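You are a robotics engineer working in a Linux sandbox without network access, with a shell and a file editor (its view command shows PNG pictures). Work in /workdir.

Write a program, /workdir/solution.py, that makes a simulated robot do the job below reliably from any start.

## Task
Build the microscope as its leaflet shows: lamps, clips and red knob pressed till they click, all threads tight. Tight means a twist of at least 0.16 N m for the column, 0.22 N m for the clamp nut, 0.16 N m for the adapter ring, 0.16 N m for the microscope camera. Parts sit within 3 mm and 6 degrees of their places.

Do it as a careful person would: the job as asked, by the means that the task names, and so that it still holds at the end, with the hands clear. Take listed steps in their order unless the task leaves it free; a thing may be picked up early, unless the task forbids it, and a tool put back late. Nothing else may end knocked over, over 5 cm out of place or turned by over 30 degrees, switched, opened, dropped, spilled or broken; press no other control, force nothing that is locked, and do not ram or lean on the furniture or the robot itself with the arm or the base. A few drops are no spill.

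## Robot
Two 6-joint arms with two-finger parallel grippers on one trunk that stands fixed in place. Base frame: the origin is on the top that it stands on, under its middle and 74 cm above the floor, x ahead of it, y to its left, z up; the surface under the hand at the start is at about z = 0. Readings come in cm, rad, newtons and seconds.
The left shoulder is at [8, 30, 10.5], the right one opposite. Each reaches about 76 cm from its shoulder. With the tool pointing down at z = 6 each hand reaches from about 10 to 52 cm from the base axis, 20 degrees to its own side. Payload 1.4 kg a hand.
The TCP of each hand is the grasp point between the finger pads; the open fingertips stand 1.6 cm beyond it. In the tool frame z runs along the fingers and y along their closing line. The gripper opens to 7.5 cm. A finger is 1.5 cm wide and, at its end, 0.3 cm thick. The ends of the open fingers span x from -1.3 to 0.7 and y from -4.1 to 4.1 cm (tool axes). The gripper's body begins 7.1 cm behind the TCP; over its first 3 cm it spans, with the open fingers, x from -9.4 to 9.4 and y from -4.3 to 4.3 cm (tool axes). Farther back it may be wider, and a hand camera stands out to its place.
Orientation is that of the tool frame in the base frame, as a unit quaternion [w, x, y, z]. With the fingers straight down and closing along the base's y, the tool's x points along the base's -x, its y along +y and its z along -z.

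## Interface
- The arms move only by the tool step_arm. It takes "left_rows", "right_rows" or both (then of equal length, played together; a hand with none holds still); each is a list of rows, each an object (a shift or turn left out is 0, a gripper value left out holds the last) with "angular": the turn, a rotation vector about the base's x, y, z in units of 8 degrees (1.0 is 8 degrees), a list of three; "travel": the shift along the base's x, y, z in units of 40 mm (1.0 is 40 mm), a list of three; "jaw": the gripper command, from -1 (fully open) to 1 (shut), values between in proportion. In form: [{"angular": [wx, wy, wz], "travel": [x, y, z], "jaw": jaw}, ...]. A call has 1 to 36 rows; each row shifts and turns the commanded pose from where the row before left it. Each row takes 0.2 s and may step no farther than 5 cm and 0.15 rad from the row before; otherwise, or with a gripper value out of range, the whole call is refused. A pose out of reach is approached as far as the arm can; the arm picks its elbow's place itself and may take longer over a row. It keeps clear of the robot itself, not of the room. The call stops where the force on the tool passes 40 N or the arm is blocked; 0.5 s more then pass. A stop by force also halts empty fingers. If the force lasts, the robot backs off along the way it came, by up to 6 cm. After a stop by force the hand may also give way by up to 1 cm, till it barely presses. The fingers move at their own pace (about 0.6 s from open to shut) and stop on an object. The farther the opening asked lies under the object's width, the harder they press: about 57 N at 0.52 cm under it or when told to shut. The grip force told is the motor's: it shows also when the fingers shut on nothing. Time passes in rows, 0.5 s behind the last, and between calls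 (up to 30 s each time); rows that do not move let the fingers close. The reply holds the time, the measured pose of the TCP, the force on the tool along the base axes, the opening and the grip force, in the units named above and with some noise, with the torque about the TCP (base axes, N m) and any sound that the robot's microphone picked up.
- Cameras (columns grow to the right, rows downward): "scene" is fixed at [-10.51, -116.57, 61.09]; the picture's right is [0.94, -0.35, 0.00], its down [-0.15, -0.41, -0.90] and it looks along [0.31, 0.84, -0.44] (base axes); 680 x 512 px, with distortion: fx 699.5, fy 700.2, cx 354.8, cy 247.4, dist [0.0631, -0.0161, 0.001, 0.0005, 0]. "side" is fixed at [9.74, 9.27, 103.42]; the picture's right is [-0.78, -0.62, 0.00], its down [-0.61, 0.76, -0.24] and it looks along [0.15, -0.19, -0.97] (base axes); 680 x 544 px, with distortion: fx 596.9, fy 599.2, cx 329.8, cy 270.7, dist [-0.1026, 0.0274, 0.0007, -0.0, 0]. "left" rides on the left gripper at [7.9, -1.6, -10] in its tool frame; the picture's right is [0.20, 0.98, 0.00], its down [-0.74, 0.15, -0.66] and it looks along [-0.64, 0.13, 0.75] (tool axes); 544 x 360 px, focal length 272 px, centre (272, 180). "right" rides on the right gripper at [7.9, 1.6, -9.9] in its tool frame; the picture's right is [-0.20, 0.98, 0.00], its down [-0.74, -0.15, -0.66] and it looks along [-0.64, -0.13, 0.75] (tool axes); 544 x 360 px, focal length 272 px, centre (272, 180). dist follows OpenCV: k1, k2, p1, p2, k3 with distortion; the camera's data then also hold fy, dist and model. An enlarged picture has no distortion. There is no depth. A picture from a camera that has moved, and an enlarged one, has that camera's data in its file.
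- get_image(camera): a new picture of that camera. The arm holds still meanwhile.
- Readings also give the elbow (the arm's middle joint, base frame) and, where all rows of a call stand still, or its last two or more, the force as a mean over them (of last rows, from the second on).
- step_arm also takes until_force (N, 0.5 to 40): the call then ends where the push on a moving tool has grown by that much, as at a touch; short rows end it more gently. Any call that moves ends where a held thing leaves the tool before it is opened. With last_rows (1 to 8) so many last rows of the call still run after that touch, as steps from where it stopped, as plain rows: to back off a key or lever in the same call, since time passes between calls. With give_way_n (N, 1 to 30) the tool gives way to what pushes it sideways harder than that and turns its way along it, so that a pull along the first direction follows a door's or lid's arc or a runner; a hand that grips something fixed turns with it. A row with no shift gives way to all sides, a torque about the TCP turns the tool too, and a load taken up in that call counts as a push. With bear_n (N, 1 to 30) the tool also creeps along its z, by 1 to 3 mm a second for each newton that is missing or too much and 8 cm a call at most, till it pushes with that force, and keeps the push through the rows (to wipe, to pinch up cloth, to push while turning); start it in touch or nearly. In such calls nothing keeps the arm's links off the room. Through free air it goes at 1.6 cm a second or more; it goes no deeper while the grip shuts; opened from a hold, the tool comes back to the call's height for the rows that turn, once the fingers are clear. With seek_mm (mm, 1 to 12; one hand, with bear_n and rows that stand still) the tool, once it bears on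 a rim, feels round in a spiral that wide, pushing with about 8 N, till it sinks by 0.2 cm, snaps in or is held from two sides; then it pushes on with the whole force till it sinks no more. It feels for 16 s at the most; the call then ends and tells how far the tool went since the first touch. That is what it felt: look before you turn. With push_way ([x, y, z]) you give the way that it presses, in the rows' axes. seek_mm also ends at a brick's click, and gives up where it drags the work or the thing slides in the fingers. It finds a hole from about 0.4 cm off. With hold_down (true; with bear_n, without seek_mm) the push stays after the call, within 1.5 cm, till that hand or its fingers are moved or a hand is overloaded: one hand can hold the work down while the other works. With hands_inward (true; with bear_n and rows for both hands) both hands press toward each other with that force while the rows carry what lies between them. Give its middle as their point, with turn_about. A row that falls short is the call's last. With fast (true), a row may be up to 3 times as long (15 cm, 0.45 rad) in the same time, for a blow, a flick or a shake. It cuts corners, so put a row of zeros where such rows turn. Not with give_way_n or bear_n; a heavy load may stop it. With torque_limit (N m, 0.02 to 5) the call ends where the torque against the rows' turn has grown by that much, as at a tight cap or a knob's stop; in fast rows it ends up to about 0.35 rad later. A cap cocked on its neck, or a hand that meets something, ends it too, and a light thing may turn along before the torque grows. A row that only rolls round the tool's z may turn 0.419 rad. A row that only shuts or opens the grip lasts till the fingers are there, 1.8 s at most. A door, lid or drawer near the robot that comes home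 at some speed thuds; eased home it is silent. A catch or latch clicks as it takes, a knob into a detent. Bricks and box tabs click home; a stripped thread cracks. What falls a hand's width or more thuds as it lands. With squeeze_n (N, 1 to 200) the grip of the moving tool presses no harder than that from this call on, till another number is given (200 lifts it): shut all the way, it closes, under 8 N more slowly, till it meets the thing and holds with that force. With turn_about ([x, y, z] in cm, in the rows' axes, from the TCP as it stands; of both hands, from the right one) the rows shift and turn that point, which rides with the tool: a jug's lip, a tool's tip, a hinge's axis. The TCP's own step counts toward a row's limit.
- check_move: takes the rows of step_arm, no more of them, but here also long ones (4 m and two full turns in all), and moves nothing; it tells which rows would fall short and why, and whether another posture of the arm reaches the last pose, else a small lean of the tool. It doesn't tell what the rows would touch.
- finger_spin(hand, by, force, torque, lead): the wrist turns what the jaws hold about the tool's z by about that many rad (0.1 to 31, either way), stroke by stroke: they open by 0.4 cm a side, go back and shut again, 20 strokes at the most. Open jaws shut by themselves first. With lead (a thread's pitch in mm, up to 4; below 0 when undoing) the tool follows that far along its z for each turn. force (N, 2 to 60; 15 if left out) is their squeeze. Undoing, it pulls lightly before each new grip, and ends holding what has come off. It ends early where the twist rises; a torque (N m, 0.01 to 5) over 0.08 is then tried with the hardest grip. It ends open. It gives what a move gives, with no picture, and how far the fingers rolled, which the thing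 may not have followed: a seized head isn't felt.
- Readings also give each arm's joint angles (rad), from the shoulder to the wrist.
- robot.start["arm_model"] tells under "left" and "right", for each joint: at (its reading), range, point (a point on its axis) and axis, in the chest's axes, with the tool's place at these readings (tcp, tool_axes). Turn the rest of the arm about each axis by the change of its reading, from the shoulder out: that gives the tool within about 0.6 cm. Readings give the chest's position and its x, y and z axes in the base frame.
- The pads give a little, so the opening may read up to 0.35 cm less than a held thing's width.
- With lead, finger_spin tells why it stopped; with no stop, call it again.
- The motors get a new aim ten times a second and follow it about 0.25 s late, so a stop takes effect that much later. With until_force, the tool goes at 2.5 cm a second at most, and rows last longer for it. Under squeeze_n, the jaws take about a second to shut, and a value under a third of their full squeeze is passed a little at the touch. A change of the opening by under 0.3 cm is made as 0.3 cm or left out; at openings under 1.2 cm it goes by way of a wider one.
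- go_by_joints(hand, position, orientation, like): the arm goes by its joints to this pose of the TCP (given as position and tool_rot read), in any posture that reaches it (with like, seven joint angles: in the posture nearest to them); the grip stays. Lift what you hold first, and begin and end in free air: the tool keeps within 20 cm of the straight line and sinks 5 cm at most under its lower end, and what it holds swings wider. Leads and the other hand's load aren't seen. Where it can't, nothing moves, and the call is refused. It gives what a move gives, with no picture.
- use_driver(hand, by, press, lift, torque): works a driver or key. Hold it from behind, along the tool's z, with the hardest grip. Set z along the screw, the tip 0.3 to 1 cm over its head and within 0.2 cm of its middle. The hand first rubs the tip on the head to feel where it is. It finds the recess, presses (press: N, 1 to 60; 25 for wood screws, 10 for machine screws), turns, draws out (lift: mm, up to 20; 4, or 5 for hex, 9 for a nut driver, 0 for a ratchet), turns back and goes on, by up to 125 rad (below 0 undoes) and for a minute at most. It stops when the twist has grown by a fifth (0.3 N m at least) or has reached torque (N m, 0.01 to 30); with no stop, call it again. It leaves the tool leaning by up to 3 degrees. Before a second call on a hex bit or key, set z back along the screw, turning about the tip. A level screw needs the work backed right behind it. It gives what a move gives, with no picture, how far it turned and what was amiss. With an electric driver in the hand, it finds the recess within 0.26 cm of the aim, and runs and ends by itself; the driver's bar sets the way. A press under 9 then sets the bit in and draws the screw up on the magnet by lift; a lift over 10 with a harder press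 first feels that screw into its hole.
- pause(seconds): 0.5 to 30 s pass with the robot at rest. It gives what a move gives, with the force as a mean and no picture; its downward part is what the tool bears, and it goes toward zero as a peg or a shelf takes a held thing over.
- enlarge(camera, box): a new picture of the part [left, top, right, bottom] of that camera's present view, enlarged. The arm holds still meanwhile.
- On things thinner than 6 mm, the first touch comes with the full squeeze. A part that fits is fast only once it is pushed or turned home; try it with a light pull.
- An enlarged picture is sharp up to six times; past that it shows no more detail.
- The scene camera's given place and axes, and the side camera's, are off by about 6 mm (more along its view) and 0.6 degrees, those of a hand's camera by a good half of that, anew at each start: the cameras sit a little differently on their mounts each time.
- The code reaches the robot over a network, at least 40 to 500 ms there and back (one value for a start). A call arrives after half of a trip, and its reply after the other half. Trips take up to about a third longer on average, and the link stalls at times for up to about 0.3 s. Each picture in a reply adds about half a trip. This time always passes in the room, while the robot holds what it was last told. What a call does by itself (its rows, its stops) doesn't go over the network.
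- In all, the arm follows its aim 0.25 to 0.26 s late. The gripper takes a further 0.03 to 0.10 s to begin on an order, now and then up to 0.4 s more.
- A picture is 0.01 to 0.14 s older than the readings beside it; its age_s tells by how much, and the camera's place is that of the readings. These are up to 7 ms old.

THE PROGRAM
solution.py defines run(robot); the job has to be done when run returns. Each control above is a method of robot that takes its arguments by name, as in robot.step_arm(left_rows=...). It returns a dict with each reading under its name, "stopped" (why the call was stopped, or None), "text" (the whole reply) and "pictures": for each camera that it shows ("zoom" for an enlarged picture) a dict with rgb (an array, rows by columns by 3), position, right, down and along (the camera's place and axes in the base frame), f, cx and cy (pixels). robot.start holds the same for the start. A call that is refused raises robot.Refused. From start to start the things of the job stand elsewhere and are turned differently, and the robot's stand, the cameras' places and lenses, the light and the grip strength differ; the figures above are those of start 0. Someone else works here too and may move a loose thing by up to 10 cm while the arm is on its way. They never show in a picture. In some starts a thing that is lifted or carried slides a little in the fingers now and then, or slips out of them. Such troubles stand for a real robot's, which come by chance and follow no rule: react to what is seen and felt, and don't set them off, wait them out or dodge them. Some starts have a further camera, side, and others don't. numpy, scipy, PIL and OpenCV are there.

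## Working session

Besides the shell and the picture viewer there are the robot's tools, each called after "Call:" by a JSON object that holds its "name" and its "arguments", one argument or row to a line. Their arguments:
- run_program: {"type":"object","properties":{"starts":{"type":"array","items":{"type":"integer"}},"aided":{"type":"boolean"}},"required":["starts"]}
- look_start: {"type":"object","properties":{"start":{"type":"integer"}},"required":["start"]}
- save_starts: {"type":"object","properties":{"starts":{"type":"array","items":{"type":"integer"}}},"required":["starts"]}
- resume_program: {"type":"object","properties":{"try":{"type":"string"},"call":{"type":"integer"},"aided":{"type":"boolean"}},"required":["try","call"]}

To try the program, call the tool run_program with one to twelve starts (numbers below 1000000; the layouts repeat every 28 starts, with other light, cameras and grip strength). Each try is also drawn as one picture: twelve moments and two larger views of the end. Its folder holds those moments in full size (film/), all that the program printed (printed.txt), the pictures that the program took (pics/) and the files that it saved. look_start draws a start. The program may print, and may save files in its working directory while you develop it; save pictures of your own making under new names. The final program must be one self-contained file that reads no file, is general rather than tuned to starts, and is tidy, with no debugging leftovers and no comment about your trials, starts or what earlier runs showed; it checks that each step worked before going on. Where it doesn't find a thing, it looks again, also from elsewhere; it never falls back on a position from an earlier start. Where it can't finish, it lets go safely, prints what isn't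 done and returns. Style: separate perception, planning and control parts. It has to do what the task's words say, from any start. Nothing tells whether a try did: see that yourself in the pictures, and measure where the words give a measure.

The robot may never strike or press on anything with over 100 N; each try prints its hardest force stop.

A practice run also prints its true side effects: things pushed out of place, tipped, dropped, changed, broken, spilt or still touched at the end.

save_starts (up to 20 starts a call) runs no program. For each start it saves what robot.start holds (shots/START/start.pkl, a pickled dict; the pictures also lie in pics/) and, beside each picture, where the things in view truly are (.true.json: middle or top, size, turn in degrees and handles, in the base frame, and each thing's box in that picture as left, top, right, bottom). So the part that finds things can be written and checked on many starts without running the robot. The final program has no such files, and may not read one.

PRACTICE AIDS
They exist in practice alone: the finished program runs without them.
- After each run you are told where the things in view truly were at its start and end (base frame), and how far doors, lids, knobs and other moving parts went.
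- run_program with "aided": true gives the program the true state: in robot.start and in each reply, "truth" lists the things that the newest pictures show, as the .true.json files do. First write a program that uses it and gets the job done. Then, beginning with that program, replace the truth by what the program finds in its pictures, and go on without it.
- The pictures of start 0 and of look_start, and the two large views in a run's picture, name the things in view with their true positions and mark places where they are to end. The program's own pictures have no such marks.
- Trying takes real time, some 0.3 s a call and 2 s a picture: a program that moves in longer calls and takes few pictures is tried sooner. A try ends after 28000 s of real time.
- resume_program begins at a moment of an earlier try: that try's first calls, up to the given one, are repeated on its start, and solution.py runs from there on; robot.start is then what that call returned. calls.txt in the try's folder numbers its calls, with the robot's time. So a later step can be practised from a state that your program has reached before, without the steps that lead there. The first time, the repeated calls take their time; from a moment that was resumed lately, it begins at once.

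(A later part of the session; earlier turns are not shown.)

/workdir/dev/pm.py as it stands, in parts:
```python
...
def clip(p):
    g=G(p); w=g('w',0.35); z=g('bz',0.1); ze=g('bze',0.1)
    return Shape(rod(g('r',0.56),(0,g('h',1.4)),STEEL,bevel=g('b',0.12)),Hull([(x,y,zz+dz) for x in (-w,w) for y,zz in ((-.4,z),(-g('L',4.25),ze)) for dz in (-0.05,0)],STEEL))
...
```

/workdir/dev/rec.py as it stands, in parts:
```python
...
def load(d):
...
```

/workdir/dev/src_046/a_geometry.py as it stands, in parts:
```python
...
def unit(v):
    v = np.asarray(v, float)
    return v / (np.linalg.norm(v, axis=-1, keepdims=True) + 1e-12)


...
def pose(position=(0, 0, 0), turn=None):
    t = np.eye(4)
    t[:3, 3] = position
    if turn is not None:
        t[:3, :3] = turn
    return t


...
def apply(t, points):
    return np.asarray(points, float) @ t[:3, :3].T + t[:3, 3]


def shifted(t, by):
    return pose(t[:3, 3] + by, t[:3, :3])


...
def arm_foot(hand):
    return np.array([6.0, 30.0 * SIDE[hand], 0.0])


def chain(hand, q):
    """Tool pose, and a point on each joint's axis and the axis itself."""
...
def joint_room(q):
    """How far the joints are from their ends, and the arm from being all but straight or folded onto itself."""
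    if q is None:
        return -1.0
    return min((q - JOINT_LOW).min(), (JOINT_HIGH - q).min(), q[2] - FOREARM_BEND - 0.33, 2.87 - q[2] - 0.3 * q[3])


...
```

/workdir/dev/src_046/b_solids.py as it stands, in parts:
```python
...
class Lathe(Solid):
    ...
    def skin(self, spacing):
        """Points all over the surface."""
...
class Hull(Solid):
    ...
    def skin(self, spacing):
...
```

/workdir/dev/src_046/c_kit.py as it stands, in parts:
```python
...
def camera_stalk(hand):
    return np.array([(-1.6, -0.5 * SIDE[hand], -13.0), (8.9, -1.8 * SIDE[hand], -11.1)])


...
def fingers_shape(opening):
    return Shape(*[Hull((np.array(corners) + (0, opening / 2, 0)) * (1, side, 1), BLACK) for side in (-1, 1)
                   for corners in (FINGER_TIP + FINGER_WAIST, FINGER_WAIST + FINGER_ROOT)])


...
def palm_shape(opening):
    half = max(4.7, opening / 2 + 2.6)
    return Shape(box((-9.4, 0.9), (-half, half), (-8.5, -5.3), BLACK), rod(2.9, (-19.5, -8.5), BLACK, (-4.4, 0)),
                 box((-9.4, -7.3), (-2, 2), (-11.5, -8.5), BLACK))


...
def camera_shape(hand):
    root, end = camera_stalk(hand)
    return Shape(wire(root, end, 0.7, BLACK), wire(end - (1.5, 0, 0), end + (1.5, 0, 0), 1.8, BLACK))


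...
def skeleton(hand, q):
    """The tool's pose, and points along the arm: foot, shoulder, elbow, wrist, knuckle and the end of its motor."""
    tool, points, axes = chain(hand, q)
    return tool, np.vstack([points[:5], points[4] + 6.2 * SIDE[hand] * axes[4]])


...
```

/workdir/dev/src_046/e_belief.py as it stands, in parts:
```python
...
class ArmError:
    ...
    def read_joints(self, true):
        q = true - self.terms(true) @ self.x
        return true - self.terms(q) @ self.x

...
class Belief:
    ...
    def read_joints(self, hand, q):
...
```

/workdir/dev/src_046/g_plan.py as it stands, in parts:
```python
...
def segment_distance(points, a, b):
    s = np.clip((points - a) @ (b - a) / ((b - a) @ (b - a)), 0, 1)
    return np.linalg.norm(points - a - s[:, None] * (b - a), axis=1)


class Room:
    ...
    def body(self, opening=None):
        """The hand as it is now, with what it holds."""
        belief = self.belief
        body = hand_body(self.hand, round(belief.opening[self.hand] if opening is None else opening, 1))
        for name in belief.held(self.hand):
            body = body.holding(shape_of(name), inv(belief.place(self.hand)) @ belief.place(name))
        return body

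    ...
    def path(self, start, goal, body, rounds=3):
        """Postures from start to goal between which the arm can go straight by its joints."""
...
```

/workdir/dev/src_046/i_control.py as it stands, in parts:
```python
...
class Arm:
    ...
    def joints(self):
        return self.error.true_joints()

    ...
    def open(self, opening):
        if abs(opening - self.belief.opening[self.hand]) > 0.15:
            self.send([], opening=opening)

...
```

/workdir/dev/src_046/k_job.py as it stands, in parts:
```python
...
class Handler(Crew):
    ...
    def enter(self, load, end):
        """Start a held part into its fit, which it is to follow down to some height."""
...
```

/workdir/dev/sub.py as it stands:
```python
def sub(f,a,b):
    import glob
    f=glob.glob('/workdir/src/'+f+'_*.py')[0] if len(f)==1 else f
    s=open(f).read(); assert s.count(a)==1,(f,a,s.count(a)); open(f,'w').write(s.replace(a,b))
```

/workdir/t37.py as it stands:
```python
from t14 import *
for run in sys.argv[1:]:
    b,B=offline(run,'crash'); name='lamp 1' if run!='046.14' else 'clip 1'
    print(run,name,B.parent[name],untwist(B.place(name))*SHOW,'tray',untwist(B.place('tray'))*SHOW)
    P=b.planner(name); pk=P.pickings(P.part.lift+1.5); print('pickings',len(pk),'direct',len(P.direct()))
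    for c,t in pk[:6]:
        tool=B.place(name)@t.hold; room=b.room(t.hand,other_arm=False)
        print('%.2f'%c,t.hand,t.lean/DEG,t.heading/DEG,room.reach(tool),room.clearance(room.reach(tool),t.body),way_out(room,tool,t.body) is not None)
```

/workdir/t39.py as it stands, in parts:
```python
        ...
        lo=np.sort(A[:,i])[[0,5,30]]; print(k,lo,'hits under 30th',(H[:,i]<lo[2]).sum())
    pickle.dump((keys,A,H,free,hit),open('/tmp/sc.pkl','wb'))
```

```bash
cd /workdir && cat > t40.py <<'E'
from t39 import *
print(Counter(re.sub(r'[\d.,-]+ ?','',t)[:150] for h,qs,t in D).most_common(8))
keys,A,H,free,hit=pickle.load(open('/tmp/sc.pkl','rb'))
for i in np.argsort(A[:,0])[:8]: print(free[i],A[i,0])
import matplotlib
E
python t40.py
```

```text
[('every row is in reach', 1374), ("left hand would fall short: row (row : the arm would meet the robot's body; short by cm and rad; no clear posture reaches the last pose from here)", 324), ("right hand would fall short: row (row : the arm would meet the robot's body; short by cm and rad; no clear posture reaches the last pose from here)", 284), ("right hand would fall short: row (row : the arm would meet the robot's body; short by cm and rad; no clear posture reaches the last pose from here; it", 219), ("left hand would fall short: row (row : the arm would meet the robot's body; short by cm and rad; no clear posture reaches the last pose from here; it ", 178), ("right hand would fall short: row (row : the arm would meet the robot's body; short by cm and rad; another posture of the arm reaches the last pose)", 14), ("left hand would fall short: row (row : the arm would meet the robot's body; short by cm and rad; another posture of the arm reaches the last pose)", 7)]
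('left', array([1.11, 0.07, 2.65, 1.13, 2.72, 1.  ])) 0.4705391403585782
('right', array([-0.22,  0.04,  2.85,  0.59,  0.6 , -0.96])) 1.0375525377866603
('right', array([-0.22,  0.04,  2.85,  0.59,  0.6 , -0.96])) 1.0375525377866603
('left', array([1.16, 0.14, 2.51, 1.29, 2.7 , 0.7 ])) 1.2875635965917058
('left', array([1.17, 0.05, 2.73, 1.11, 2.78, 1.05])) 1.3149505407353723
('left', array([1.21, 0.12, 2.57, 1.28, 2.76, 0.73])) 1.4630751432786242
('right', array([ 0.01, -0.58,  2.5 ,  1.3 ,  2.68,  0.86])) 1.730941969574317
('right', array([ 0.06, -0.62,  2.55,  1.3 ,  2.74,  0.96])) 1.9275632412530825Traceback (most recent call last):
  File "/workdir/t40.py", line 5, in <module>
    import matplotlib
ModuleNotFoundError: No module named 'matplotlib'
```

```bash
cd /workdir && cat > t40.py <<'E'
from t39 import *
keys,A,H,free,hit=pickle.load(open('/tmp/sc.pkl','rb'))
def frames(h,q):
    tool,j=skeleton(h,q); _,p,ax=chain(h,q); m=np.diag([1,SIDE[h],1,1.])
    def fr(o,z,y): z=unit(z); y=unit(y-z*(y@z)); return pose(o,np.array([np.cross(y,z),y,z]).T)
    F=dict(fore=fr(j[3],j[3]-j[2],ax[1]),wrist=fr(j[4],j[4]-j[3],ax[1]),kn=fr(j[4],tool[:3,2],np.cross(tool[:3,2],ax[4]*-SIDE[h])),tool=tool)
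    O=dict(world=pose(arm_foot(h)),plane=fr(j[0],EZ,ax[1]),upper=fr(j[1],j[2]-j[1],ax[1]))
    return F,O
FR=[frames(*f) for f in free]; HR=[frames(*f[:2]) for f in hit]
def rel(L,a,b): return np.array([inv(O[b])@F[a] for F,O in L])
R={(a,b):(rel(FR,a,b),rel(HR,a,b)) for a in FR[0][0] for b in FR[0][1]}
pickle.dump(R,open('/tmp/sc2.pkl','wb'))
E
python t40.py; cat > t41.py <<'E'
from t39 import *
from scipy.optimize import minimize
keys,A,H,free,hit=pickle.load(open('/tmp/sc.pkl','rb')); R=pickle.load(open('/tmp/sc2.pkl','rb'))
sf=np.array([SIDE[f[0]] for f in free]); sh=np.array([SIDE[f[0]] for f in hit])
def dist(T,s,x,mirror):
    p=np.tile(x[:3],(len(T),1)); 
    if mirror: p[:,1]*=s
    w=np.einsum('nij,nj->ni',T[:,:3,:3],p)+T[:,:3,3]
    w[:,1]*=s if mirror else 1
    d=w-x[3:6]; d[:,2]-=np.clip(d[:,2],-abs(x[6]),0)
    return np.linalg.norm(d,axis=1)
left=np.ones(len(hit),bool); rng=np.random.default_rng(0)
for it in range(6):
    best=[]
    for (a,b),(TF,TH) in R.items():
        for mirror in (1,):
            cands=[]
            for _ in range(150):
                x=np.r_[rng.uniform((-9,-5,-20),(9,5,0)) if a=='tool' else rng.uniform(-7,7,3),rng.uniform((-3,-3,0),(4,3,12)) if b!='upper' else rng.uniform((-3,-3,-2),(3,3,8)),rng.uniform(0,8)]
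                th=np.partition(dist(TF[::2],sf[::2],x,mirror),25)[25]; cands.append(((dist(TH[left],sh[left],x,mirror)<th).sum(),x))
            x=max(cands,key=lambda c:c[0])[1]; best.append((max(c[0] for c in cands),a,b,x))
    out=[]
    for _,a,b,x in sorted(best,key=lambda c:-c[0])[:4]:
        TF,TH=R[a,b]; th=np.partition(dist(TF,sf,x,1),50)[50]; y=np.r_[x,th]
        for w in (1.0,0.4,0.15):
            def f(y): return (0.5*(1+np.tanh((y[7]-dist(TF,sf,y,1))/w))).sum()*0.7-(0.5*(1+np.tanh((y[7]-dist(TH[left],sh[left],y,1))/w))).sum()
            y=minimize(f,y,method='BFGS',options=dict(maxiter=60)).x
        out.append((f(y),a,b,y))
    v,a,b,y=min(out,key=lambda o:o[0]); TF,TH=R[a,b]; c=dist(TH,sh,y,1)<y[7]+0.1
    print(a,b,y,'new hits',(c&left).sum(),'free inside',(dist(TF,sf,y,1)<y[7]-0.1).sum(),flush=True); left&=~c
print(left.sum())
E
timeout 570 python t41.py
```

```text
tool plane [-3.88 -0.17 -4.96  6.64 -1.01 11.88  6.74  6.05] new hits 98 free inside 39
tool plane [-8.48 -3.96 -6.89  3.43 -0.73 11.08  1.36  5.6 ] new hits 44 free inside 11
tool world [ 2.84 -1.46 -3.25  0.7   5.1  11.52 -0.    4.42] new hits 29 free inside 13
tool upper [ 182.4   164.14  475.32 -971.26   -0.55 -167.41  181.96  521.56] new hits 19 free inside 4
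tool world [ 9.48 -2.09 -7.52  0.73  0.1  10.89  1.13  4.76] new hits 64 free inside 23
tool world [-2.65  2.08 -5.93  2.59 -5.74  4.06  6.94  6.86] new hits 26 free inside 4
746
```

```bash
cd /workdir && cat > t42.py <<'E'
from t39 import *
keys,A,H,free,hit=pickle.load(open('/tmp/sc.pkl','rb'))
def norm(h,q): return q
F=np.array([f[1] for f in free]); Q=np.array([f[1] for f in hit]); sh=np.array([SIDE[f[0]] for f in hit])
img=np.full((900,1500,3),255,np.uint8)
def panel(k,fx,fy,hx,hy,t):
    ox,oy=(k%3)*500,(k//3)*450; lo=np.array([min(hx.min(),np.percentile(fx,1)),min(hy.min(),np.percentile(fy,1))]); hi=np.array([max(hx.max(),np.percentile(fx,99)),max(hy.max(),np.percentile(fy,99))])
    for X,Y,c,r in((fx,fy,(200,170,120),1),(hx,hy,(0,0,220),1)):
        for x,y in zip(X,Y): cv2.circle(img,(int(ox+20+460*(x-lo[0])/(hi[0]-lo[0])),int(oy+430-400*(y-lo[1])/(hi[1]-lo[1]))),r,c,-1)
    cv2.putText(img,'%s x %.2f..%.2f y %.2f..%.2f'%(t,lo[0],hi[0],lo[1],hi[1]),(ox+10,oy+18),0,0.45,(0,0,0))
panel(0,F[:,3],F[:,2],Q[:,3],Q[:,2],'q3,q2'); panel(1,F[:,1],F[:,2]+.3*F[:,3],Q[:,1],Q[:,2]+.3*Q[:,3],'q1,fold')
i=keys.index
panel(2,A[:,i('knuckle-foot')],A[:,i('palm-foot')],H[:,i('knuckle-foot')],H[:,i('palm-foot')],'kn,palm')
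panel(3,A[:,i('rack-foot')],A[:,i('tcp-foot')],H[:,i('rack-foot')],H[:,i('tcp-foot')],'rack,tcp')
panel(4,A[:,i('lens-foot')],A[:,i('palm-foot')],H[:,i('lens-foot')],H[:,i('palm-foot')],'lens,palm')
panel(5,F[:,4],F[:,5],Q[:,4],Q[:,5],'q4,q5')
cv2.imwrite('v/a.png',img)
E
python t42.py
```

```text
(no output)
```

View /workdir/v/a.png

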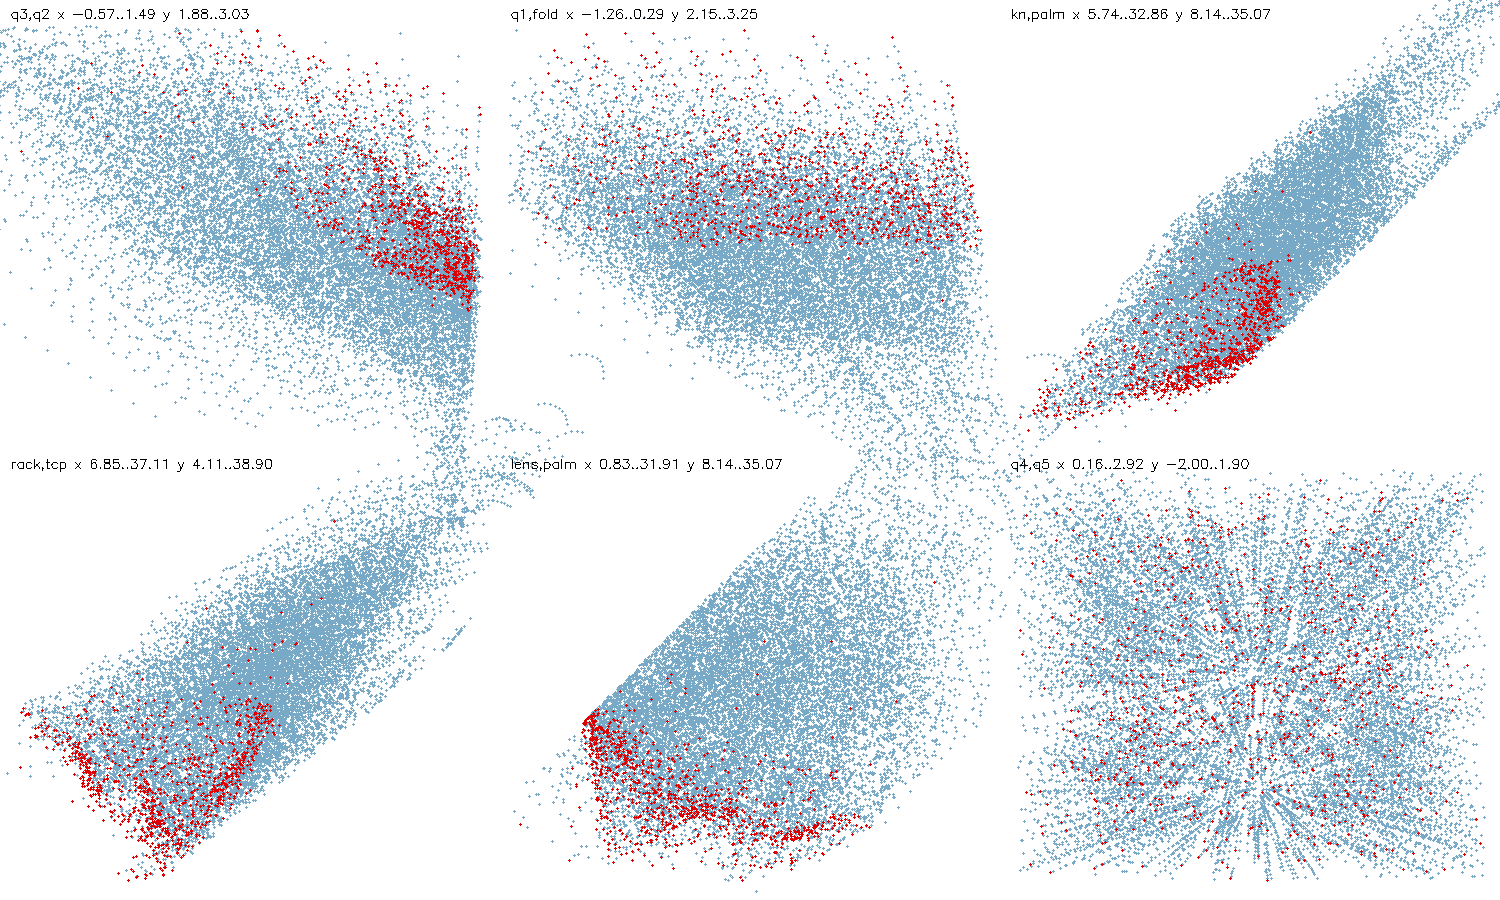

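```bash
cd /workdir && cat > t43.py <<'E'
from t39 import *
keys,A,H,free,hit=pickle.load(open('/tmp/sc.pkl','rb')); R=pickle.load(open('/tmp/sc2.pkl','rb'))
sf=np.array([SIDE[f[0]] for f in free]); sh=np.array([SIDE[f[0]] for f in hit])
def pts(h): return np.vstack([fingers_shape(7.5).skin(1.2),palm_shape(7.5).skin(1.5),camera_shape(h).skin(1.2)]),None
P={s:pts(h)[0] for h,s in SIDE.items()}
n1,n2=len(fingers_shape(7.5).skin(1.2)),len(palm_shape(7.5).skin(1.5))
img=np.full((1000,1500,3),255,np.uint8)
# occupancy by free samples in the plane frame and world frame
for row_,fr in enumerate(('plane','world')):
    TF,TH=R['tool',fr]
    G=np.zeros((60,60,60))
    for T,s in zip(TF,sf):
        p=apply(T,P[s])*(1,s,1); i=np.floor((p+(15,15,5))*2).astype(int); i=i[((i>=0)&(i<60)).all(1)]; G[tuple(i.T)]+=1
    for k,(a,t) in enumerate(((G[:,26:34].sum(1),'x-z at y0'),(G[:,:,26:36].sum(2),'x-y at z10'),(G[:,:,12:22].sum(2),'x-y at z3'))):
        im=cv2.resize((255*np.log1p(a)/np.log1p(a.max())).astype(np.uint8).T[::-1],(480,480),interpolation=cv2.INTER_NEAREST)
        img[row_*500:row_*500+480,k*500:k*500+480]=im[:,:,None]; cv2.putText(img,fr+' '+t,(k*500+5,row_*500+15),0,0.5,(0,0,255))
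cv2.imwrite('v/a.png',img)
E
python t43.py
```

```text
(no output)
```

View /workdir/v/a.png

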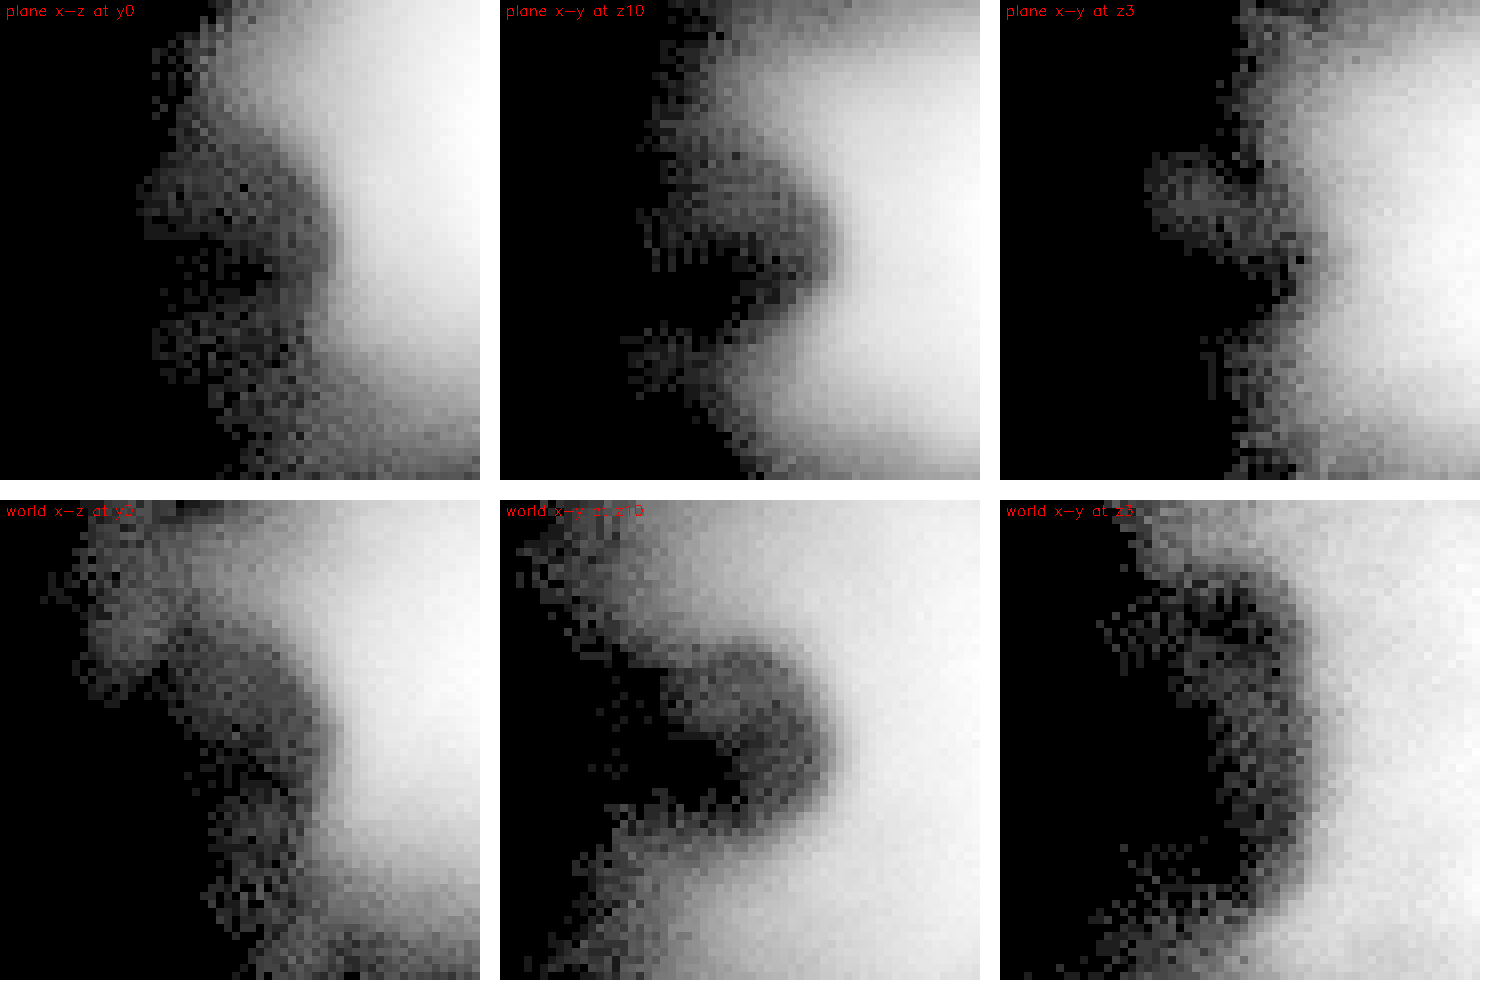

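```bash
cd /workdir && cat > t44.py <<'E'
from t39 import *
keys,A,H,free,hit=pickle.load(open('/tmp/sc.pkl','rb')); R=pickle.load(open('/tmp/sc2.pkl','rb'))
sf=np.array([SIDE[f[0]] for f in free]); sh=np.array([SIDE[f[0]] for f in hit])
def parts(h): return [fingers_shape(7.5).skin(1.2),palm_shape(7.5).skin(1.5),camera_shape(h).skin(1.2)]
P={s:parts(h) for h,s in SIDE.items()}
TF,TH=R['tool','world']
def d(T,s,c=(0,0,10)): return [np.linalg.norm(apply(T,p)-c,axis=1).min() for p in P[s]]
DF=np.array([d(T,s) for T,s in zip(TF,sf)]); DH=np.array([d(T,s) for T,s in zip(TH,sh)])
e=np.arange(2,14,0.5); print(e); print(np.histogram(DF.min(1),e)[0]); print(np.histogram(DH.min(1),e)[0])
for k in range(3):
    m=DH.argmin(1)==k; print(k,np.histogram(DH.min(1)[m],e)[0]); m=DF.argmin(1)==k; print(' f',np.histogram(DF.min(1)[m],e)[0])
for q in ([-0.69,-0.68,2.7,0.64,0.95,-0.83],[-0.99,-0.6,2.81,0.73,0.96,1.91],[-0.2,-0.49,2.48,0.78,1.36,-0.43],[-0.58,-0.61,2.63,0.69,1.09,-0.77],[-0.25,-0.56,2.63,0.46,1.37,-0.29]):
    print(np.array(d(shifted(chain('right',np.array(q))[0],-arm_foot('right')),-1)))
for i in np.where(DH.min(1)>7.5)[0][:40]: print(hit[i][0][0],hit[i][1],hit[i][3:],DH[i],TH[i][:3,3])
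E
python t44.py
```

```text
[ 2.   2.5  3.   3.5  4.   4.5  5.   5.5  6.   6.5  7.   7.5  8.   8.5  9.   9.5 10.  10.5 11.  11.5 12.  12.5 13.  13.5]
[  7  11   6  18  23  74 168 362 625 802 643 698 670 704 680 603 609 560 569 635 568 593 594]
[  0   0   0   0  11  49 104 207 239 101  62  58  43  46  33  22  17  11   6   7   1   2   0]
0 [ 0  0  0  0  1  2  2 23 60 16  9  7 12  8  3  0  1  1  1  0  0  0  0]
 f [  0   0   0   1   0   1   0   7  47 116  72  77  73  72  76  46  30  21  20  16  20  18  17]
1 [  0   0   0   0   3  18  39 105 119  51  15  19  20  24  16  15  12   7   5   3   1   1   0]
 f [  2   2   0   2  11  31  72 151 312 354 296 288 310 327 299 282 290 282 288 295 291 292 318]
2 [ 0  0  0  0  7 29 63 79 60 34 38 32 11 14 14  7  4  3  0  4  0  1  0]
 f [  5   9   6  15  12  42  96 204 266 332 275 333 287 305 305 275 289 257 261 324 257 283 259]
[12.54 10.44  8.43]
[10.91  7.76 14.19]
[15.09 14.08  5.79]
[12.78 11.01  8.01]
[18.09 16.22  7.04]
r [-0.83 -0.06  2.28  1.39  0.97 -0.48] (0.5, 0.017) [11.67 12.07  9.05] [12.31 -2.13  8.6 ]
r [0.27 0.   2.77 0.57 0.97 1.06] (0.7, 0.017) [11.89  9.75 13.86] [ 6.83 14.88 -2.01]
r [-1.08  0.11  2.29  1.33  1.84 -1.25] (0.5, 0.017) [10.84 10.47 19.25] [ -1.59 -14.81   4.92]
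r [ 0.51 -0.23  2.48  1.21  0.84 -1.51] (0.8, 0.035) [7.79 7.66 9.97] [ 6.16 12.46  4.06]
r [ 0.37 -0.62  2.32  1.35  2.25  0.11] (0.3, 0.017) [10.37 10.11  7.98] [12.36 -6.05 13.86]
r [ 0.89 -0.68  2.75  0.93  0.41 -1.44] (1.3, 0.052) [10.03  7.6   9.43] [-3.23 17.62  6.58]
r [ 1.23 -0.23  2.93 -0.25  2.01  1.7 ] (0.4, 0.017) [21.31 12.66 19.63] [12.25 25.07 -1.77]
r [-1.16 -0.34  2.51  1.01  2.01  0.98] (0.6, 0.052) [ 9.09  8.68 11.53] [  1.87 -13.83   2.7 ]
l [0.75 0.26 2.56 0.88 1.15 0.38] (0.9, 0.017) [9.82 9.05 9.43] [ -0.5  -10.84  -1.74]
r [ 0.68 -0.1   2.85 -0.16  0.84  0.5 ] (1.1, 0.035) [21.4  14.46 11.51] [ 8.04 22.83 -1.2 ]
l [0.68 0.23 2.26 1.41 1.96 0.13] (0.5, 0.017) [ 8.68 10.46 10.94] [10.21 -0.87  6.73]
r [ 0.93 -0.39  3.02  0.15  0.65 -1.85] (0.4, 0.017) [14.8   8.61 13.93] [ 2.   20.62 -2.57]
l [0.72 0.02 2.3  1.27 1.8  0.06] (0.3, 0.017) [11.01 11.84  8.76] [ 9.99 -4.11  5.19]
r [-0.94 -0.2   2.31  1.37  1.55 -0.24] (0.4, 0.017) [ 8.    9.77 10.18] [ 4.5  -7.49  7.7 ]
l [0.17 0.16 2.56 1.06 0.75 0.19] (0.6, 0.017) [ 8.54  7.59 10.48] [  5.19 -13.81   4.7 ]
l [ 0.71  0.28  2.3   1.22  1.25 -1.01] (0.8, 0.035) [10.3  10.11 11.89] [ 7.11 -8.33  0.51]
r [ 0.14 -0.19  2.31  1.24  1.25 -0.35] (0.4, 0.0) [12.51 12.23  7.72] [11.14  5.36  6.43]
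r [-0.66 -0.17  2.53  1.09  2.   -1.2 ] (0.5, 0.017) [ 9.05  8.6  15.28] [  2.35 -15.29   4.04]
r [-0.08  0.01  2.35  1.33  2.14 -0.07] (0.3, 0.017) [ 8.55  8.32 10.  ] [ 8.01 -9.94  7.88]
l [0.69 0.17 2.4  1.22 1.07 1.15] (0.6, 0.017) [10.56  9.84 18.68] [  1.43 -16.13   4.25]
l [-0.55 -0.47  2.71  0.9   2.22 -1.36] (0.6, 0.017) [ 9.85  8.35 12.85] [ 3.18 17.76  5.4 ]
r [-0.72 -0.25  2.25  1.43  1.8   0.03] (0.4, 0.017) [ 8.27 10.67 11.24] [ 4.52 -8.73  9.95]
l [-0.9  -0.51  2.62  0.89  1.96  1.04] (0.5, 0.035) [ 8.99  7.66 12.23] [ 6.86 13.19  1.87]
r [ 0.31 -0.17  2.29  1.4   0.86 -0.61] (1.4, 0.035) [12.58 12.56  7.73] [ 6.93 11.65 10.01]
r [-0.47  0.18  2.35  1.18  2.34  0.05] (0.4, 0.035) [12.09 11.89  7.61] [  5.06 -15.31   5.77]
l [0.72 0.   2.6  0.88 0.56 0.16] (0.7, 0.017) [12.04 10.49  9.1 ] [ -1.54 -17.93   5.7 ]
l [-0.61  0.17  2.42  1.18  1.88  1.27] (0.8, 0.035) [ 7.8   7.51 15.27] [ 6.93  6.06 -0.36]
r [0.52 0.23 2.33 1.37 2.55 0.26] (0.4, 0.087) [11.64 11.46  8.61] [16.07 -5.99  9.64]
r [-0.83 -0.22  2.56  0.79  0.64 -0.99] (0.5, 0.017) [13.21 11.67  9.3 ] [18.94 -4.25  3.18]
r [ 1.01 -0.03  2.45  0.99  1.07  0.48] (1.1, 0.017) [10.73 10.38 13.12] [-1.67 15.86  3.22]
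r [-0.28 -0.05  2.86  0.61  2.57 -1.41] (0.3, 0.035) [11.81  9.44 11.59] [  5.18 -18.49   3.64]
l [1.   0.03 2.39 1.06 1.56 1.02] (0.5, 0.0) [10.12  9.9  16.89] [  3.82 -13.33   0.65]
r [ 0.97 -0.8   2.94  0.46  1.19  1.59] (1.1, 0.035) [13.84  8.77 12.75] [ 1.82 20.71  2.82]
r [-0.97  0.05  2.38  1.1   1.96 -0.24] (0.3, 0.017) [11.19 10.95  7.88] [  0.53 -13.67   3.12]
l [ 0.75 -0.57  2.78  0.65  1.45  1.44] (0.3, 0.0) [12.22 10.51 14.12] [  8.2  -16.29   0.43]
l [-0.74 -0.06  2.34  1.29  1.57  0.38] (0.6, 0.035) [ 8.53  9.44 11.11] [7.84 5.03 5.31]
r [-0.73  0.02  2.34  1.19  1.88 -0.75] (0.4, 0.017) [ 9.78  9.48 13.91] [  3.85 -14.     4.55]
l [-0.3   0.1   2.31  1.42  2.36  0.1 ] (1.3, 0.035) [ 9.84  9.55 10.76] [ 5.95 13.87 10.33]
l [ 0.31 -0.34  2.29  1.41  1.47 -0.27] (0.5, 0.017) [ 8.29 10.31 10.6 ] [ 8.37 -3.11  9.31]
r [ 0.2  -0.38  2.33  1.38  1.09 -0.68] (0.9, 0.017) [10.2  10.35  7.8 ] [8.3  6.93 9.11]
```

```bash
cd /workdir && cat > t45.py <<'E'
from t39 import *
from scipy.optimize import minimize
keys,A,H,free,hit=pickle.load(open('/tmp/sc.pkl','rb')); R=pickle.load(open('/tmp/sc2.pkl','rb'))
sf=np.array([SIDE[f[0]] for f in free]); sh=np.array([SIDE[f[0]] for f in hit])
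def parts(h): return [fingers_shape(7.5).skin(1.2),palm_shape(7.5).skin(1.5),camera_shape(h).skin(1.2)]
P={s:parts(h) for h,s in SIDE.items()}
TF,TH=R['tool','world']
def d(T,s,c=(0,0,10)): return [np.linalg.norm(apply(T,p)-c,axis=1).min() for p in P[s]]
def low(T,s): return min(apply(T,p)[:,2].min() for p in P[s])
mf=np.array([low(T,s)>0 and T[0,3]>7 for T,s in zip(TF,sf)]); mh=np.array([low(T,s)>0 and T[0,3]>7 for T,s in zip(TH,sh)])
print(mf.sum(),mh.sum())
DF=np.array([d(T,s) for T,s in zip(TF[mf],sf[mf])]); DH=np.array([d(T,s) for T,s in zip(TH[mh],sh[mh])])
e=np.arange(2,14,0.5); print(np.histogram(DF.min(1),e)[0]); print(np.histogram(DH.min(1),e)[0])
hs=[h for h,m in zip(hit,mh) if m]
for i in np.argsort(-DH.min(1))[:36]: print(hs[i][0][0],hs[i][1],hs[i][3:],DH[i],TH[mh][i][:3,3],H[mh][i][[keys.index(k) for k in('lens-foot','lens-upper','lens-fore','knuckle-foot')]])
E
python t45.py
```

```text
12387 457
[  6   9   5  14  20  47 107 214 368 477 379 433 406 436 423 352 380 364 379 424 393 432 447]
[  0   0   0   0   7  30  65 105 130  43  25  20  10  12   8   1   1   0   0   0   0   0   0]
l [-0.56 -0.45  2.38  1.42  0.51 -0.36] (0.3, 0.017) [10.97 10.4  10.11] [14.03 -7.43 15.54] [11.71  4.53 11.94 18.03]
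l [-0.51 -0.17  2.34  1.3   1.34 -0.05] (0.4, 0.017) [ 9.63 10.22  9.54] [9.95 1.45 6.72] [10.26  4.75 13.12 19.65]
r [-0.54 -0.74  2.26  1.41  1.   -0.32] (0.4, 0.017) [11.28 11.56  9.5 ] [11.77  2.05 14.73] [11.49  4.7  12.37 21.06]
l [-0.54  0.12  2.3   1.34  1.63  0.16] (0.6, 0.017) [ 9.34 10.73 10.67] [7.13 4.58 5.3 ] [10.95  5.9  13.45 20.48]
r [-0.83 -0.22  2.56  0.79  0.64 -0.99] (0.5, 0.017) [13.21 11.67  9.3 ] [18.94 -4.25  3.18] [ 8.64  9.69 20.84 17.13]
l [-0.01 -0.14  2.31  1.3   1.56 -0.13] (0.4, 0.0) [10.37 11.18  9.25] [10.19  0.48  6.44] [ 9.85  4.4  13.37 20.42]
r [-1.1  -0.28  2.3   1.37  1.22 -0.36] (0.5, 0.017) [10.54 10.9   9.23] [ 8.19 -6.67  8.79] [10.23  4.2  13.16 20.25]
l [ 0.07  0.21  2.33  1.28  1.85 -0.05] (1.1, 0.035) [ 9.27 10.01  9.13] [8.43 4.18 4.13] [ 9.26  4.04 13.67 19.86]
r [-0.83 -0.06  2.28  1.39  0.97 -0.48] (0.5, 0.017) [11.67 12.07  9.05] [12.31 -2.13  8.6 ] [ 9.78  4.23 13.74 20.53]
r [ 0.99 -0.99  2.75  0.65  2.41  0.63] (0.5, 0.035) [12.67 10.42  9.01] [17.84  7.73  8.98] [ 8.9   9.2  20.54 13.2 ]
l [0.48 0.03 2.29 1.36 2.28 0.18] (0.4, 0.035) [11.04 10.79  8.99] [14.02  4.27  9.24] [ 9.5   4.2  13.9  20.42]
r [-0.79 -0.5   2.29  1.32  1.13 -0.25] (0.5, 0.017) [11.58 11.9   8.88] [11.96 -3.5  11.16] [10.34  4.66 13.16 20.68]
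l [ 0.78 -0.09  2.3   1.36  2.01  0.21] (0.4, 0.017) [10.07 10.86  8.85] [11.04 -2.24  7.88] [ 9.46  4.51 14.08 20.24]
l [-0.06 -0.2   2.28  1.43  2.06  0.01] (0.7, 0.017) [ 8.79  9.24 11.07] [ 8.61  8.32 10.68] [11.84  4.34 11.85 20.52]
l [0.72 0.02 2.3  1.27 1.8  0.06] (0.3, 0.017) [11.01 11.84  8.76] [ 9.99 -4.11  5.19] [ 9.2   4.8  14.19 20.61]
l [0.68 0.23 2.26 1.41 1.96 0.13] (0.5, 0.017) [ 8.68 10.46 10.94] [10.21 -0.87  6.73] [11.08  4.61 12.77 20.92]
l [-0.05  0.11  2.29  1.38  0.93 -0.53] (0.6, 0.017) [11.86 11.85  8.68] [ 9.85 -7.62  7.24] [ 9.18  4.14 14.25 20.32]
r [0.52 0.23 2.33 1.37 2.55 0.26] (0.4, 0.087) [11.64 11.46  8.61] [16.07 -5.99  9.64] [ 8.89  3.95 14.36 19.55]
l [ 0.25 -0.47  2.32  1.33  0.8  -0.33] (0.6, 0.017) [12.26 12.06  8.55] [  7.42 -12.87  13.  ] [10.14  4.65 13.34 20.04]
l [ 0.95 -0.08  2.3   1.35  1.41 -1.35] (0.4, 0.035) [ 8.55  8.91 15.6 ] [ 8.17 -8.85  4.86] [16.34 15.88 18.74 20.35]
l [-0.74 -0.06  2.34  1.29  1.57  0.38] (0.6, 0.035) [ 8.53  9.44 11.11] [7.84 5.03 5.31] [11.51  8.48 14.89 19.65]
l [-0.51 -0.25  2.36  1.25  1.55 -0.41] (0.5, 0.0) [8.97 9.38 8.5 ] [8.32 6.26 6.02] [ 9.23  5.37 14.4  19.31]
l [0.5  0.1  2.37 1.38 1.99 0.41] (0.6, 0.017) [8.44 9.11 8.39] [7.98 1.44 6.17] [ 8.7   5.17 15.27 18.42]
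l [-0.63 -0.06  2.4   1.23  1.39  0.02] (0.5, 0.017) [9.62 9.66 8.36] [8.78 2.49 4.32] [ 8.89  4.7  14.12 18.58]
r [-0.08  0.01  2.35  1.33  2.14 -0.07] (0.3, 0.017) [ 8.55  8.32 10.  ] [ 8.01 -9.94  7.88] [10.52  4.32 12.7  19.1 ]
l [0.69 0.22 2.28 1.46 2.37 0.46] (0.3, 0.035) [11.29 11.1   8.3 ] [14.14  2.09  9.21] [ 8.6   4.09 15.08 20.34]
r [ 0.7  -0.15  2.4   1.18  1.24 -1.02] (1.0, 0.035) [8.6  8.3  9.95] [7.83 9.07 3.17] [10.4  10.29 18.9  18.77]
l [ 0.31 -0.34  2.29  1.41  1.47 -0.27] (0.5, 0.017) [ 8.29 10.31 10.6 ] [ 8.37 -3.11  9.31] [11.58  4.43 12.09 20.39]
l [-0.18 -0.64  2.34  1.3   2.05 -0.06] (0.6, 0.017) [9.5  9.31 8.25] [ 8.54  9.57 12.03] [ 9.77  4.23 13.31 19.59]
l [ 0.07 -0.04  2.32  1.22  1.56 -0.14] (0.7, 0.017) [11.47 11.82  8.23] [10.73 -0.37  4.49] [ 8.73  4.55 14.29 20.39]
r [-0.52 -0.77  2.85  0.28  1.93 -0.49] (0.3, 0.017) [16.87 11.76  8.2 ] [ 14.26 -17.01   4.15] [ 8.27  8.98 17.84 13.11]
l [ 0.46 -0.26  2.26  1.44  1.83  0.07] (0.5, 0.017) [ 8.16 10.78 11.09] [ 9.68 -0.49 10.1 ] [11.99  4.66 11.98 20.96]
r [ 0.37 -0.62  2.32  1.35  2.25  0.11] (0.3, 0.017) [10.37 10.11  7.98] [12.36 -6.05 13.86] [ 9.62  3.99 13.57 19.89]
l [-0.44 -0.69  2.34  1.34  1.31 -0.41] (0.5, 0.0) [9.39 9.74 7.97] [ 9.74  1.8  10.55] [ 9.58  4.21 13.68 19.34]
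l [ 0.03 -0.01  2.34  1.24  1.98 -0.  ] (0.6, 0.017) [10.5  10.54  7.96] [10.36  6.22  5.58] [ 8.43  4.11 14.35 19.81]
r [ 0.31 -0.17  2.35  1.28  1.86  0.28] (0.5, 0.017) [10.95 10.62  7.93] [10.27 -0.41  6.26] [ 8.63  5.53 15.29 19.47]
```

```bash
cd /workdir && cat > t46.py <<'E'
from t39 import *
from scipy.optimize import minimize
keys,A,H,free,hit=pickle.load(open('/tmp/sc.pkl','rb'))
def parts(h): return [fingers_shape(7.5).skin(1.6),palm_shape(7.5).skin(2.0),camera_shape(h).skin(1.6)]
P={h:parts(h) for h in SIDE}
def prep(h,q):
    tool,j=skeleton(h,q); m=np.array([1,SIDE[h],1]); f=arm_foot(h); G=[(apply(tool,p)-f)*m for p in P[h]]
    if min(g[:,2].min() for g in G)<0 or tool[0,3]<13: return None
    up=[segment_distance(apply(tool,p),j[1],j[2]).min() for p in P[h]]
    return G,up,(apply(tool,camera_stalk(h)[1])-f)*m,tool[:3,:3],(h,q)
Fs=[x for x in (prep(*f) for f in free) if x and min(np.linalg.norm(g-(0,0,7),axis=1).min() for g in x[0])<12]; Hs=[x for x in (prep(*f[:2]) for f in hit) if x]
print(len(Fs),len(Hs))
def pack(L):
    G=[]
    for k in range(3):
        n=min(len(x[0][k]) for x in L); n=min(n,14)
        G.append(np.array([x[0][k][np.argsort(np.linalg.norm(x[0][k]-(0,0,7),axis=1))[:28:2]] for x in L]))
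    return G,np.array([x[1] for x in L])
F,Hh=pack(Fs),pack(Hs)
def terms(S,x):
    G,up=S; T=[]
    for k in range(3):
        p=G[k]; d=p-(x[0],0,x[1]); d=d.copy(); d[...,2]-=np.clip(d[...,2],-abs(x[2]),0)
        ball=np.linalg.norm(d,axis=2).min(1)-x[3]
        b=np.stack([p[...,0]-x[4],np.abs(p[...,1])-x[5],p[...,2]-x[6]],-1); plate=(np.linalg.norm(np.maximum(b,0),axis=2)+np.minimum(b.max(2),0)).min(1)-1
        T+=[t-(0,x[8],x[9])[k] for t in (ball,plate,up[:,k]-x[7])]
    return np.array(T).T
def loss(x,w): return np.logaddexp(0,terms(Hh,x).min(1)/w).sum()*3+np.minimum(np.logaddexp(0,-terms(F,x).min(1)/w),3).sum()
x=np.array([0,10,3,6,4,9,3,3,0,0.])
for w in (0.6,0.3): x=minimize(loss,x,args=(w,),method='Powell',options=dict(maxiter=6)).x; print(x)
e=np.arange(-3,4,0.5); print(e); th,tf=terms(Hh,x),terms(F,x); print(np.histogram(th.min(1),e)[0]); print(np.histogram(tf.min(1),e)[0]); print(np.bincount(th.argmin(1),minlength=9))
for i in np.argsort(-th.min(1))[:14]: print(Hs[i][4],th[i],Hs[i][2])
for q in ([-0.69,-0.68,2.7,0.64,0.95,-0.83],[-0.99,-0.6,2.81,0.73,0.96,1.91],[-0.2,-0.49,2.48,0.78,1.36,-0.43],[-0.58,-0.61,2.63,0.69,1.09,-0.77],[-0.25,-0.56,2.63,0.46,1.37,-0.29]):
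    s=prep('right',np.array(q)); print(terms(pack([s]),x),s[2])
E
python t46.py
```

```text
4338 464
[ 0.37 10.49  0.06  6.21  3.35  7.25  5.63  3.87 -0.91 -1.01]
[-0.24 10.14  0.15  6.88  3.2   8.09  5.68  3.89 -0.69 -0.98]
[-3.  -2.5 -2.  -1.5 -1.  -0.5  0.   0.5  1.   1.5  2.   2.5  3.   3.5]
[  0   1   7  27  92 200 109  25   3   0   0   0   0]
[ 13   8  23  43 109 319 514 506 464 430 391 377 350]
[132  16   0  72   4   0 136  11  93]
('right', array([-0.65, -0.33,  2.4 ,  1.26,  1.29, -0.67])) [2.23 4.33 3.19 2.6  6.69 3.6  1.39 9.23 1.48] [-0.1   6.2  16.76]
('left', array([ 0.12, -0.7 ,  2.47,  1.07,  2.16, -0.29])) [3.22 7.77 4.02 3.81 8.13 4.17 1.18 9.91 1.03] [ 1.33  4.71 17.44]
('right', array([ 0.56, -0.99,  2.68,  0.99,  1.4 , -1.6 ])) [ 1.27  3.34  2.21  1.03  3.34  2.01  6.09 12.5   7.2 ] [15.29  4.9  13.8 ]
('right', array([-1.03, -0.26,  2.36,  1.33,  1.15, -0.68])) [ 3.1   2.56  4.37  3.97  5.68  4.78  1.55 10.23  0.98] [-1.37  5.7  17.43]
('right', array([ 0.54, -0.3 ,  2.4 ,  1.14,  1.37, -0.55])) [3.57 1.98 4.69 4.01 5.76 5.12 0.96 8.88 1.15] [ 6.26  1.19 15.98]
('left', array([ 0.03, -0.46,  2.43,  1.16,  1.74, -0.41])) [ 3.16  5.18  2.74  2.37  6.83  3.18  1.76 10.34  0.95] [ 2.57  4.4  17.8 ]
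('left', array([-0.25, -0.18,  2.32,  1.21,  0.5 , -0.59])) [10.25 13.47 11.18 10.6  13.95 10.68  1.01  8.36  0.86] [ 6.55 -0.44 15.86]
('left', array([ 0.75, -0.42,  2.37,  1.44,  2.08,  0.53])) [ 2.36  4.14  3.26  3.3   7.57  4.16  1.64 10.46  0.85] [-1.52 -4.75 17.91]
('left', array([-0.02,  0.04,  2.4 ,  1.43,  0.89, -1.17])) [2.18 1.69 2.59 2.79 6.74 2.93 0.83 5.11 1.84] [ 5.62  5.65 12.47]
('right', array([ 0.05, -0.06,  2.67,  1.17,  0.5 ,  1.13])) [ 2.51  1.31  4.61  0.82  1.4   2.77  8.44 12.59  8.97] [ 14.9  -11.71  22.19]
('left', array([-0.17, -0.95,  2.61,  1.12,  2.05, -1.34])) [ 1.12  3.87  2.15  0.8   5.66  1.51  7.45 14.62  8.87] [ 0.97 14.04 21.8 ]
('left', array([ 0.64, -0.92,  2.93,  0.32,  1.18,  0.48])) [ 9.07  6.59 10.22  3.51  6.17  4.5   3.35  0.76  5.37] [ -1.4  -10.49   6.85]
('left', array([ 0.05, -0.12,  2.32,  1.17,  0.76, -0.52])) [ 9.38  9.88 10.21  9.43 11.61 10.18  0.77  8.26  0.75] [ 6.77 -0.82 15.5 ]
('right', array([-0.25, -0.24,  2.43,  1.01,  1.69, -0.39])) [4.75 7.   5.68 5.26 7.97 6.23 0.74 7.73 0.93] [ 4.29  5.2  15.11]
[[5.88 8.32 7.16 4.48 7.82 5.57 2.71 0.24 4.01]] [4.36 8.5  6.04]
[[ 4.22  4.76  5.98  1.73  1.87  3.5   8.41 11.22  9.32]] [20.35  7.4  18.74]
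[[ 8.44 11.57  9.37  8.08 12.33  8.99  0.34  4.9   0.96]] [ 6.7   4.08 11.94]
[[6.13 8.81 7.26 5.05 8.77 6.01 2.27 0.63 3.55]] [4.58 8.39 7.86]
[[11.44 13.95 12.41 10.25 13.46 11.17  1.38  4.07  2.46]] [8.59 3.16 7.96]
```

```bash
cd /workdir && cat dev/sub.py && cat > /tmp/e.py <<'E'
import sys; sys.path.insert(0,'/workdir/dev')
from sub import sub
sub('a','''    """How far the joints are from their ends, and the arm from being all but straight or folded onto itself."""''','''    """How far the joints are from their ends, and the arm from being all but straight."""''')
sub('a',''', q[2] - FOREARM_BEND - 0.33, 2.87 - q[2] - 0.3 * q[3])''',''', q[2] - FOREARM_BEND - 0.33)''')
sub('g','''class Room:
''','''@lru_cache(2)
def hand_outline(hand):
    """Points on an open hand, and how much nearer than its fingers each may come to the robot's body."""
    groups = [(fingers_shape(OPEN).skin(1.6), 0.0), (palm_shape(OPEN).skin(2.0), 0.7), (camera_shape(hand).skin(1.6), 1.0)]
    return np.vstack([p for p, _ in groups]), np.concatenate([np.full(len(p), slack) for p, slack in groups])


def own_room(hand, q):
    """How far a hand is from the zones round its arm's foot, shoulder and upper arm that the robot refuses to enter."""
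    if q[2] + 0.3 * q[3] < 2.3:
        return np.inf
    (tool, joints, _), (points, slack) = chain(hand, q), hand_outline(hand)
    points = apply(tool, points)
    foot = np.linalg.norm(np.maximum(np.abs(points - joints[0]) - (3.2, 8.1, 5.7), 0), axis=1) - 1.8
    shoulder = np.linalg.norm(points - joints[0] - 10.1 * EZ, axis=1) - 7.4
    return (np.min([foot, shoulder, segment_distance(points, joints[1], joints[2]) - 4.5], axis=0) + slack).min()


class Room:
''')
sub('g','''        if joint_room(q) < 0 or joint_room(self.belief.errors[self.hand].read_joints(q)) < margin:
            return None
        return q
''','''        if joint_room(q) < 0:
            return None
        read = self.belief.errors[self.hand].read_joints(q)
        return q if joint_room(read) > margin and own_room(self.hand, read) > 0 else None
''')
sub('g','''segment_distance(lens, joints[2], joints[3])[0] - 4.6,
                    segment_distance(lens, joints[0], joints[1])[0] - 6.6,
''','''own_room(self.hand, q) + 0.3, segment_distance(lens, joints[2], joints[3])[0] - 4.6,
''')
E
python /tmp/e.py && python t37.py 046.15 046.16; python - <<'E'
from t39 import *
keys,A,H,free,hit=pickle.load(open('/tmp/sc.pkl','rb'))
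print(len(hand_outline('left')[0]))
o=np.array([own_room(*h[:2]) for h in hit]); z=np.array([apply(chain(*h[:2])[0],hand_outline(h[0])[0])[:,2].min() for h in hit]); x=np.array([chain(*h[:2])[0][0,3] for h in hit])
for m in (z>0,(z>0)&(x>13)): print(m.sum(),np.sort(o[m])[::-1][:20])
E
```

```text
def sub(f,a,b):
    import glob
    f=glob.glob('/workdir/src/'+f+'_*.py')[0] if len(f)==1 else f
    s=open(f).read(); assert s.count(a)==1,(f,a,s.count(a)); open(f,'w').write(s.replace(a,b))
046.15 lamp 1 tray [ 24.95 -35.95   2.     1.68  -1.03 -78.71] tray [ 24.19 -43.47   0.07  -0.02   0.44 -78.4 ]
pickings 3 direct 1
1.00 right 35.0 96.0 [-0.58 -0.61  2.63  0.69  1.09 -0.77] 0.23487456471271767 True
1.31 right -42.0 276.0 [-1.1  -0.54  2.87  0.65  0.82  1.8 ] 0.38597432589171804 False
1.35 right -35.0 276.0 [-0.99 -0.6   2.81  0.73  0.96  1.91] 0.4986170213067417 False
046.16 lamp 1 tray [ 29.04 -33.43   1.99   1.24  -1.68 -89.88] tray [ 26.88 -40.7    0.08  -0.2    0.05 -89.41]
pickings 8 direct 7
0.65 right 35.0 96.0 [-0.25 -0.56  2.63  0.46  1.37 -0.29] 0.4340635691736261 False
0.69 right 42.0 96.0 [-0.29 -0.68  2.74  0.36  1.31 -0.3 ] 0.46784088095866827 False
0.77 right 49.0 96.0 [-0.34 -0.8   2.84  0.26  1.23 -0.3 ] 0.4573990922693558 False
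0.90 right 49.0 84.0 [-0.18 -0.85  2.87  0.24  1.51 -0.05] 0.2918448543825398 False
0.99 right 35.0 84.0 [-0.17 -0.59  2.65  0.44  1.53 -0.05] 0.19418028101758167 False
1.14 right 56.0 96.0 [-0.4  -0.91  2.95  0.15  1.15 -0.3 ] 0.233536386114831 False
333
804 [10.61  9.43  8.03  6.61  6.43  5.55  5.42  2.58  1.49  1.31  1.11  1.    0.94  0.92  0.89  0.88  0.83  0.83  0.73  0.73]
464 [ 0.89  0.43  0.38  0.36  0.36  0.31  0.26  0.26  0.12  0.12  0.1  -0.03 -0.04 -0.05 -0.07 -0.07 -0.07 -0.08 -0.09 -0.11]
```

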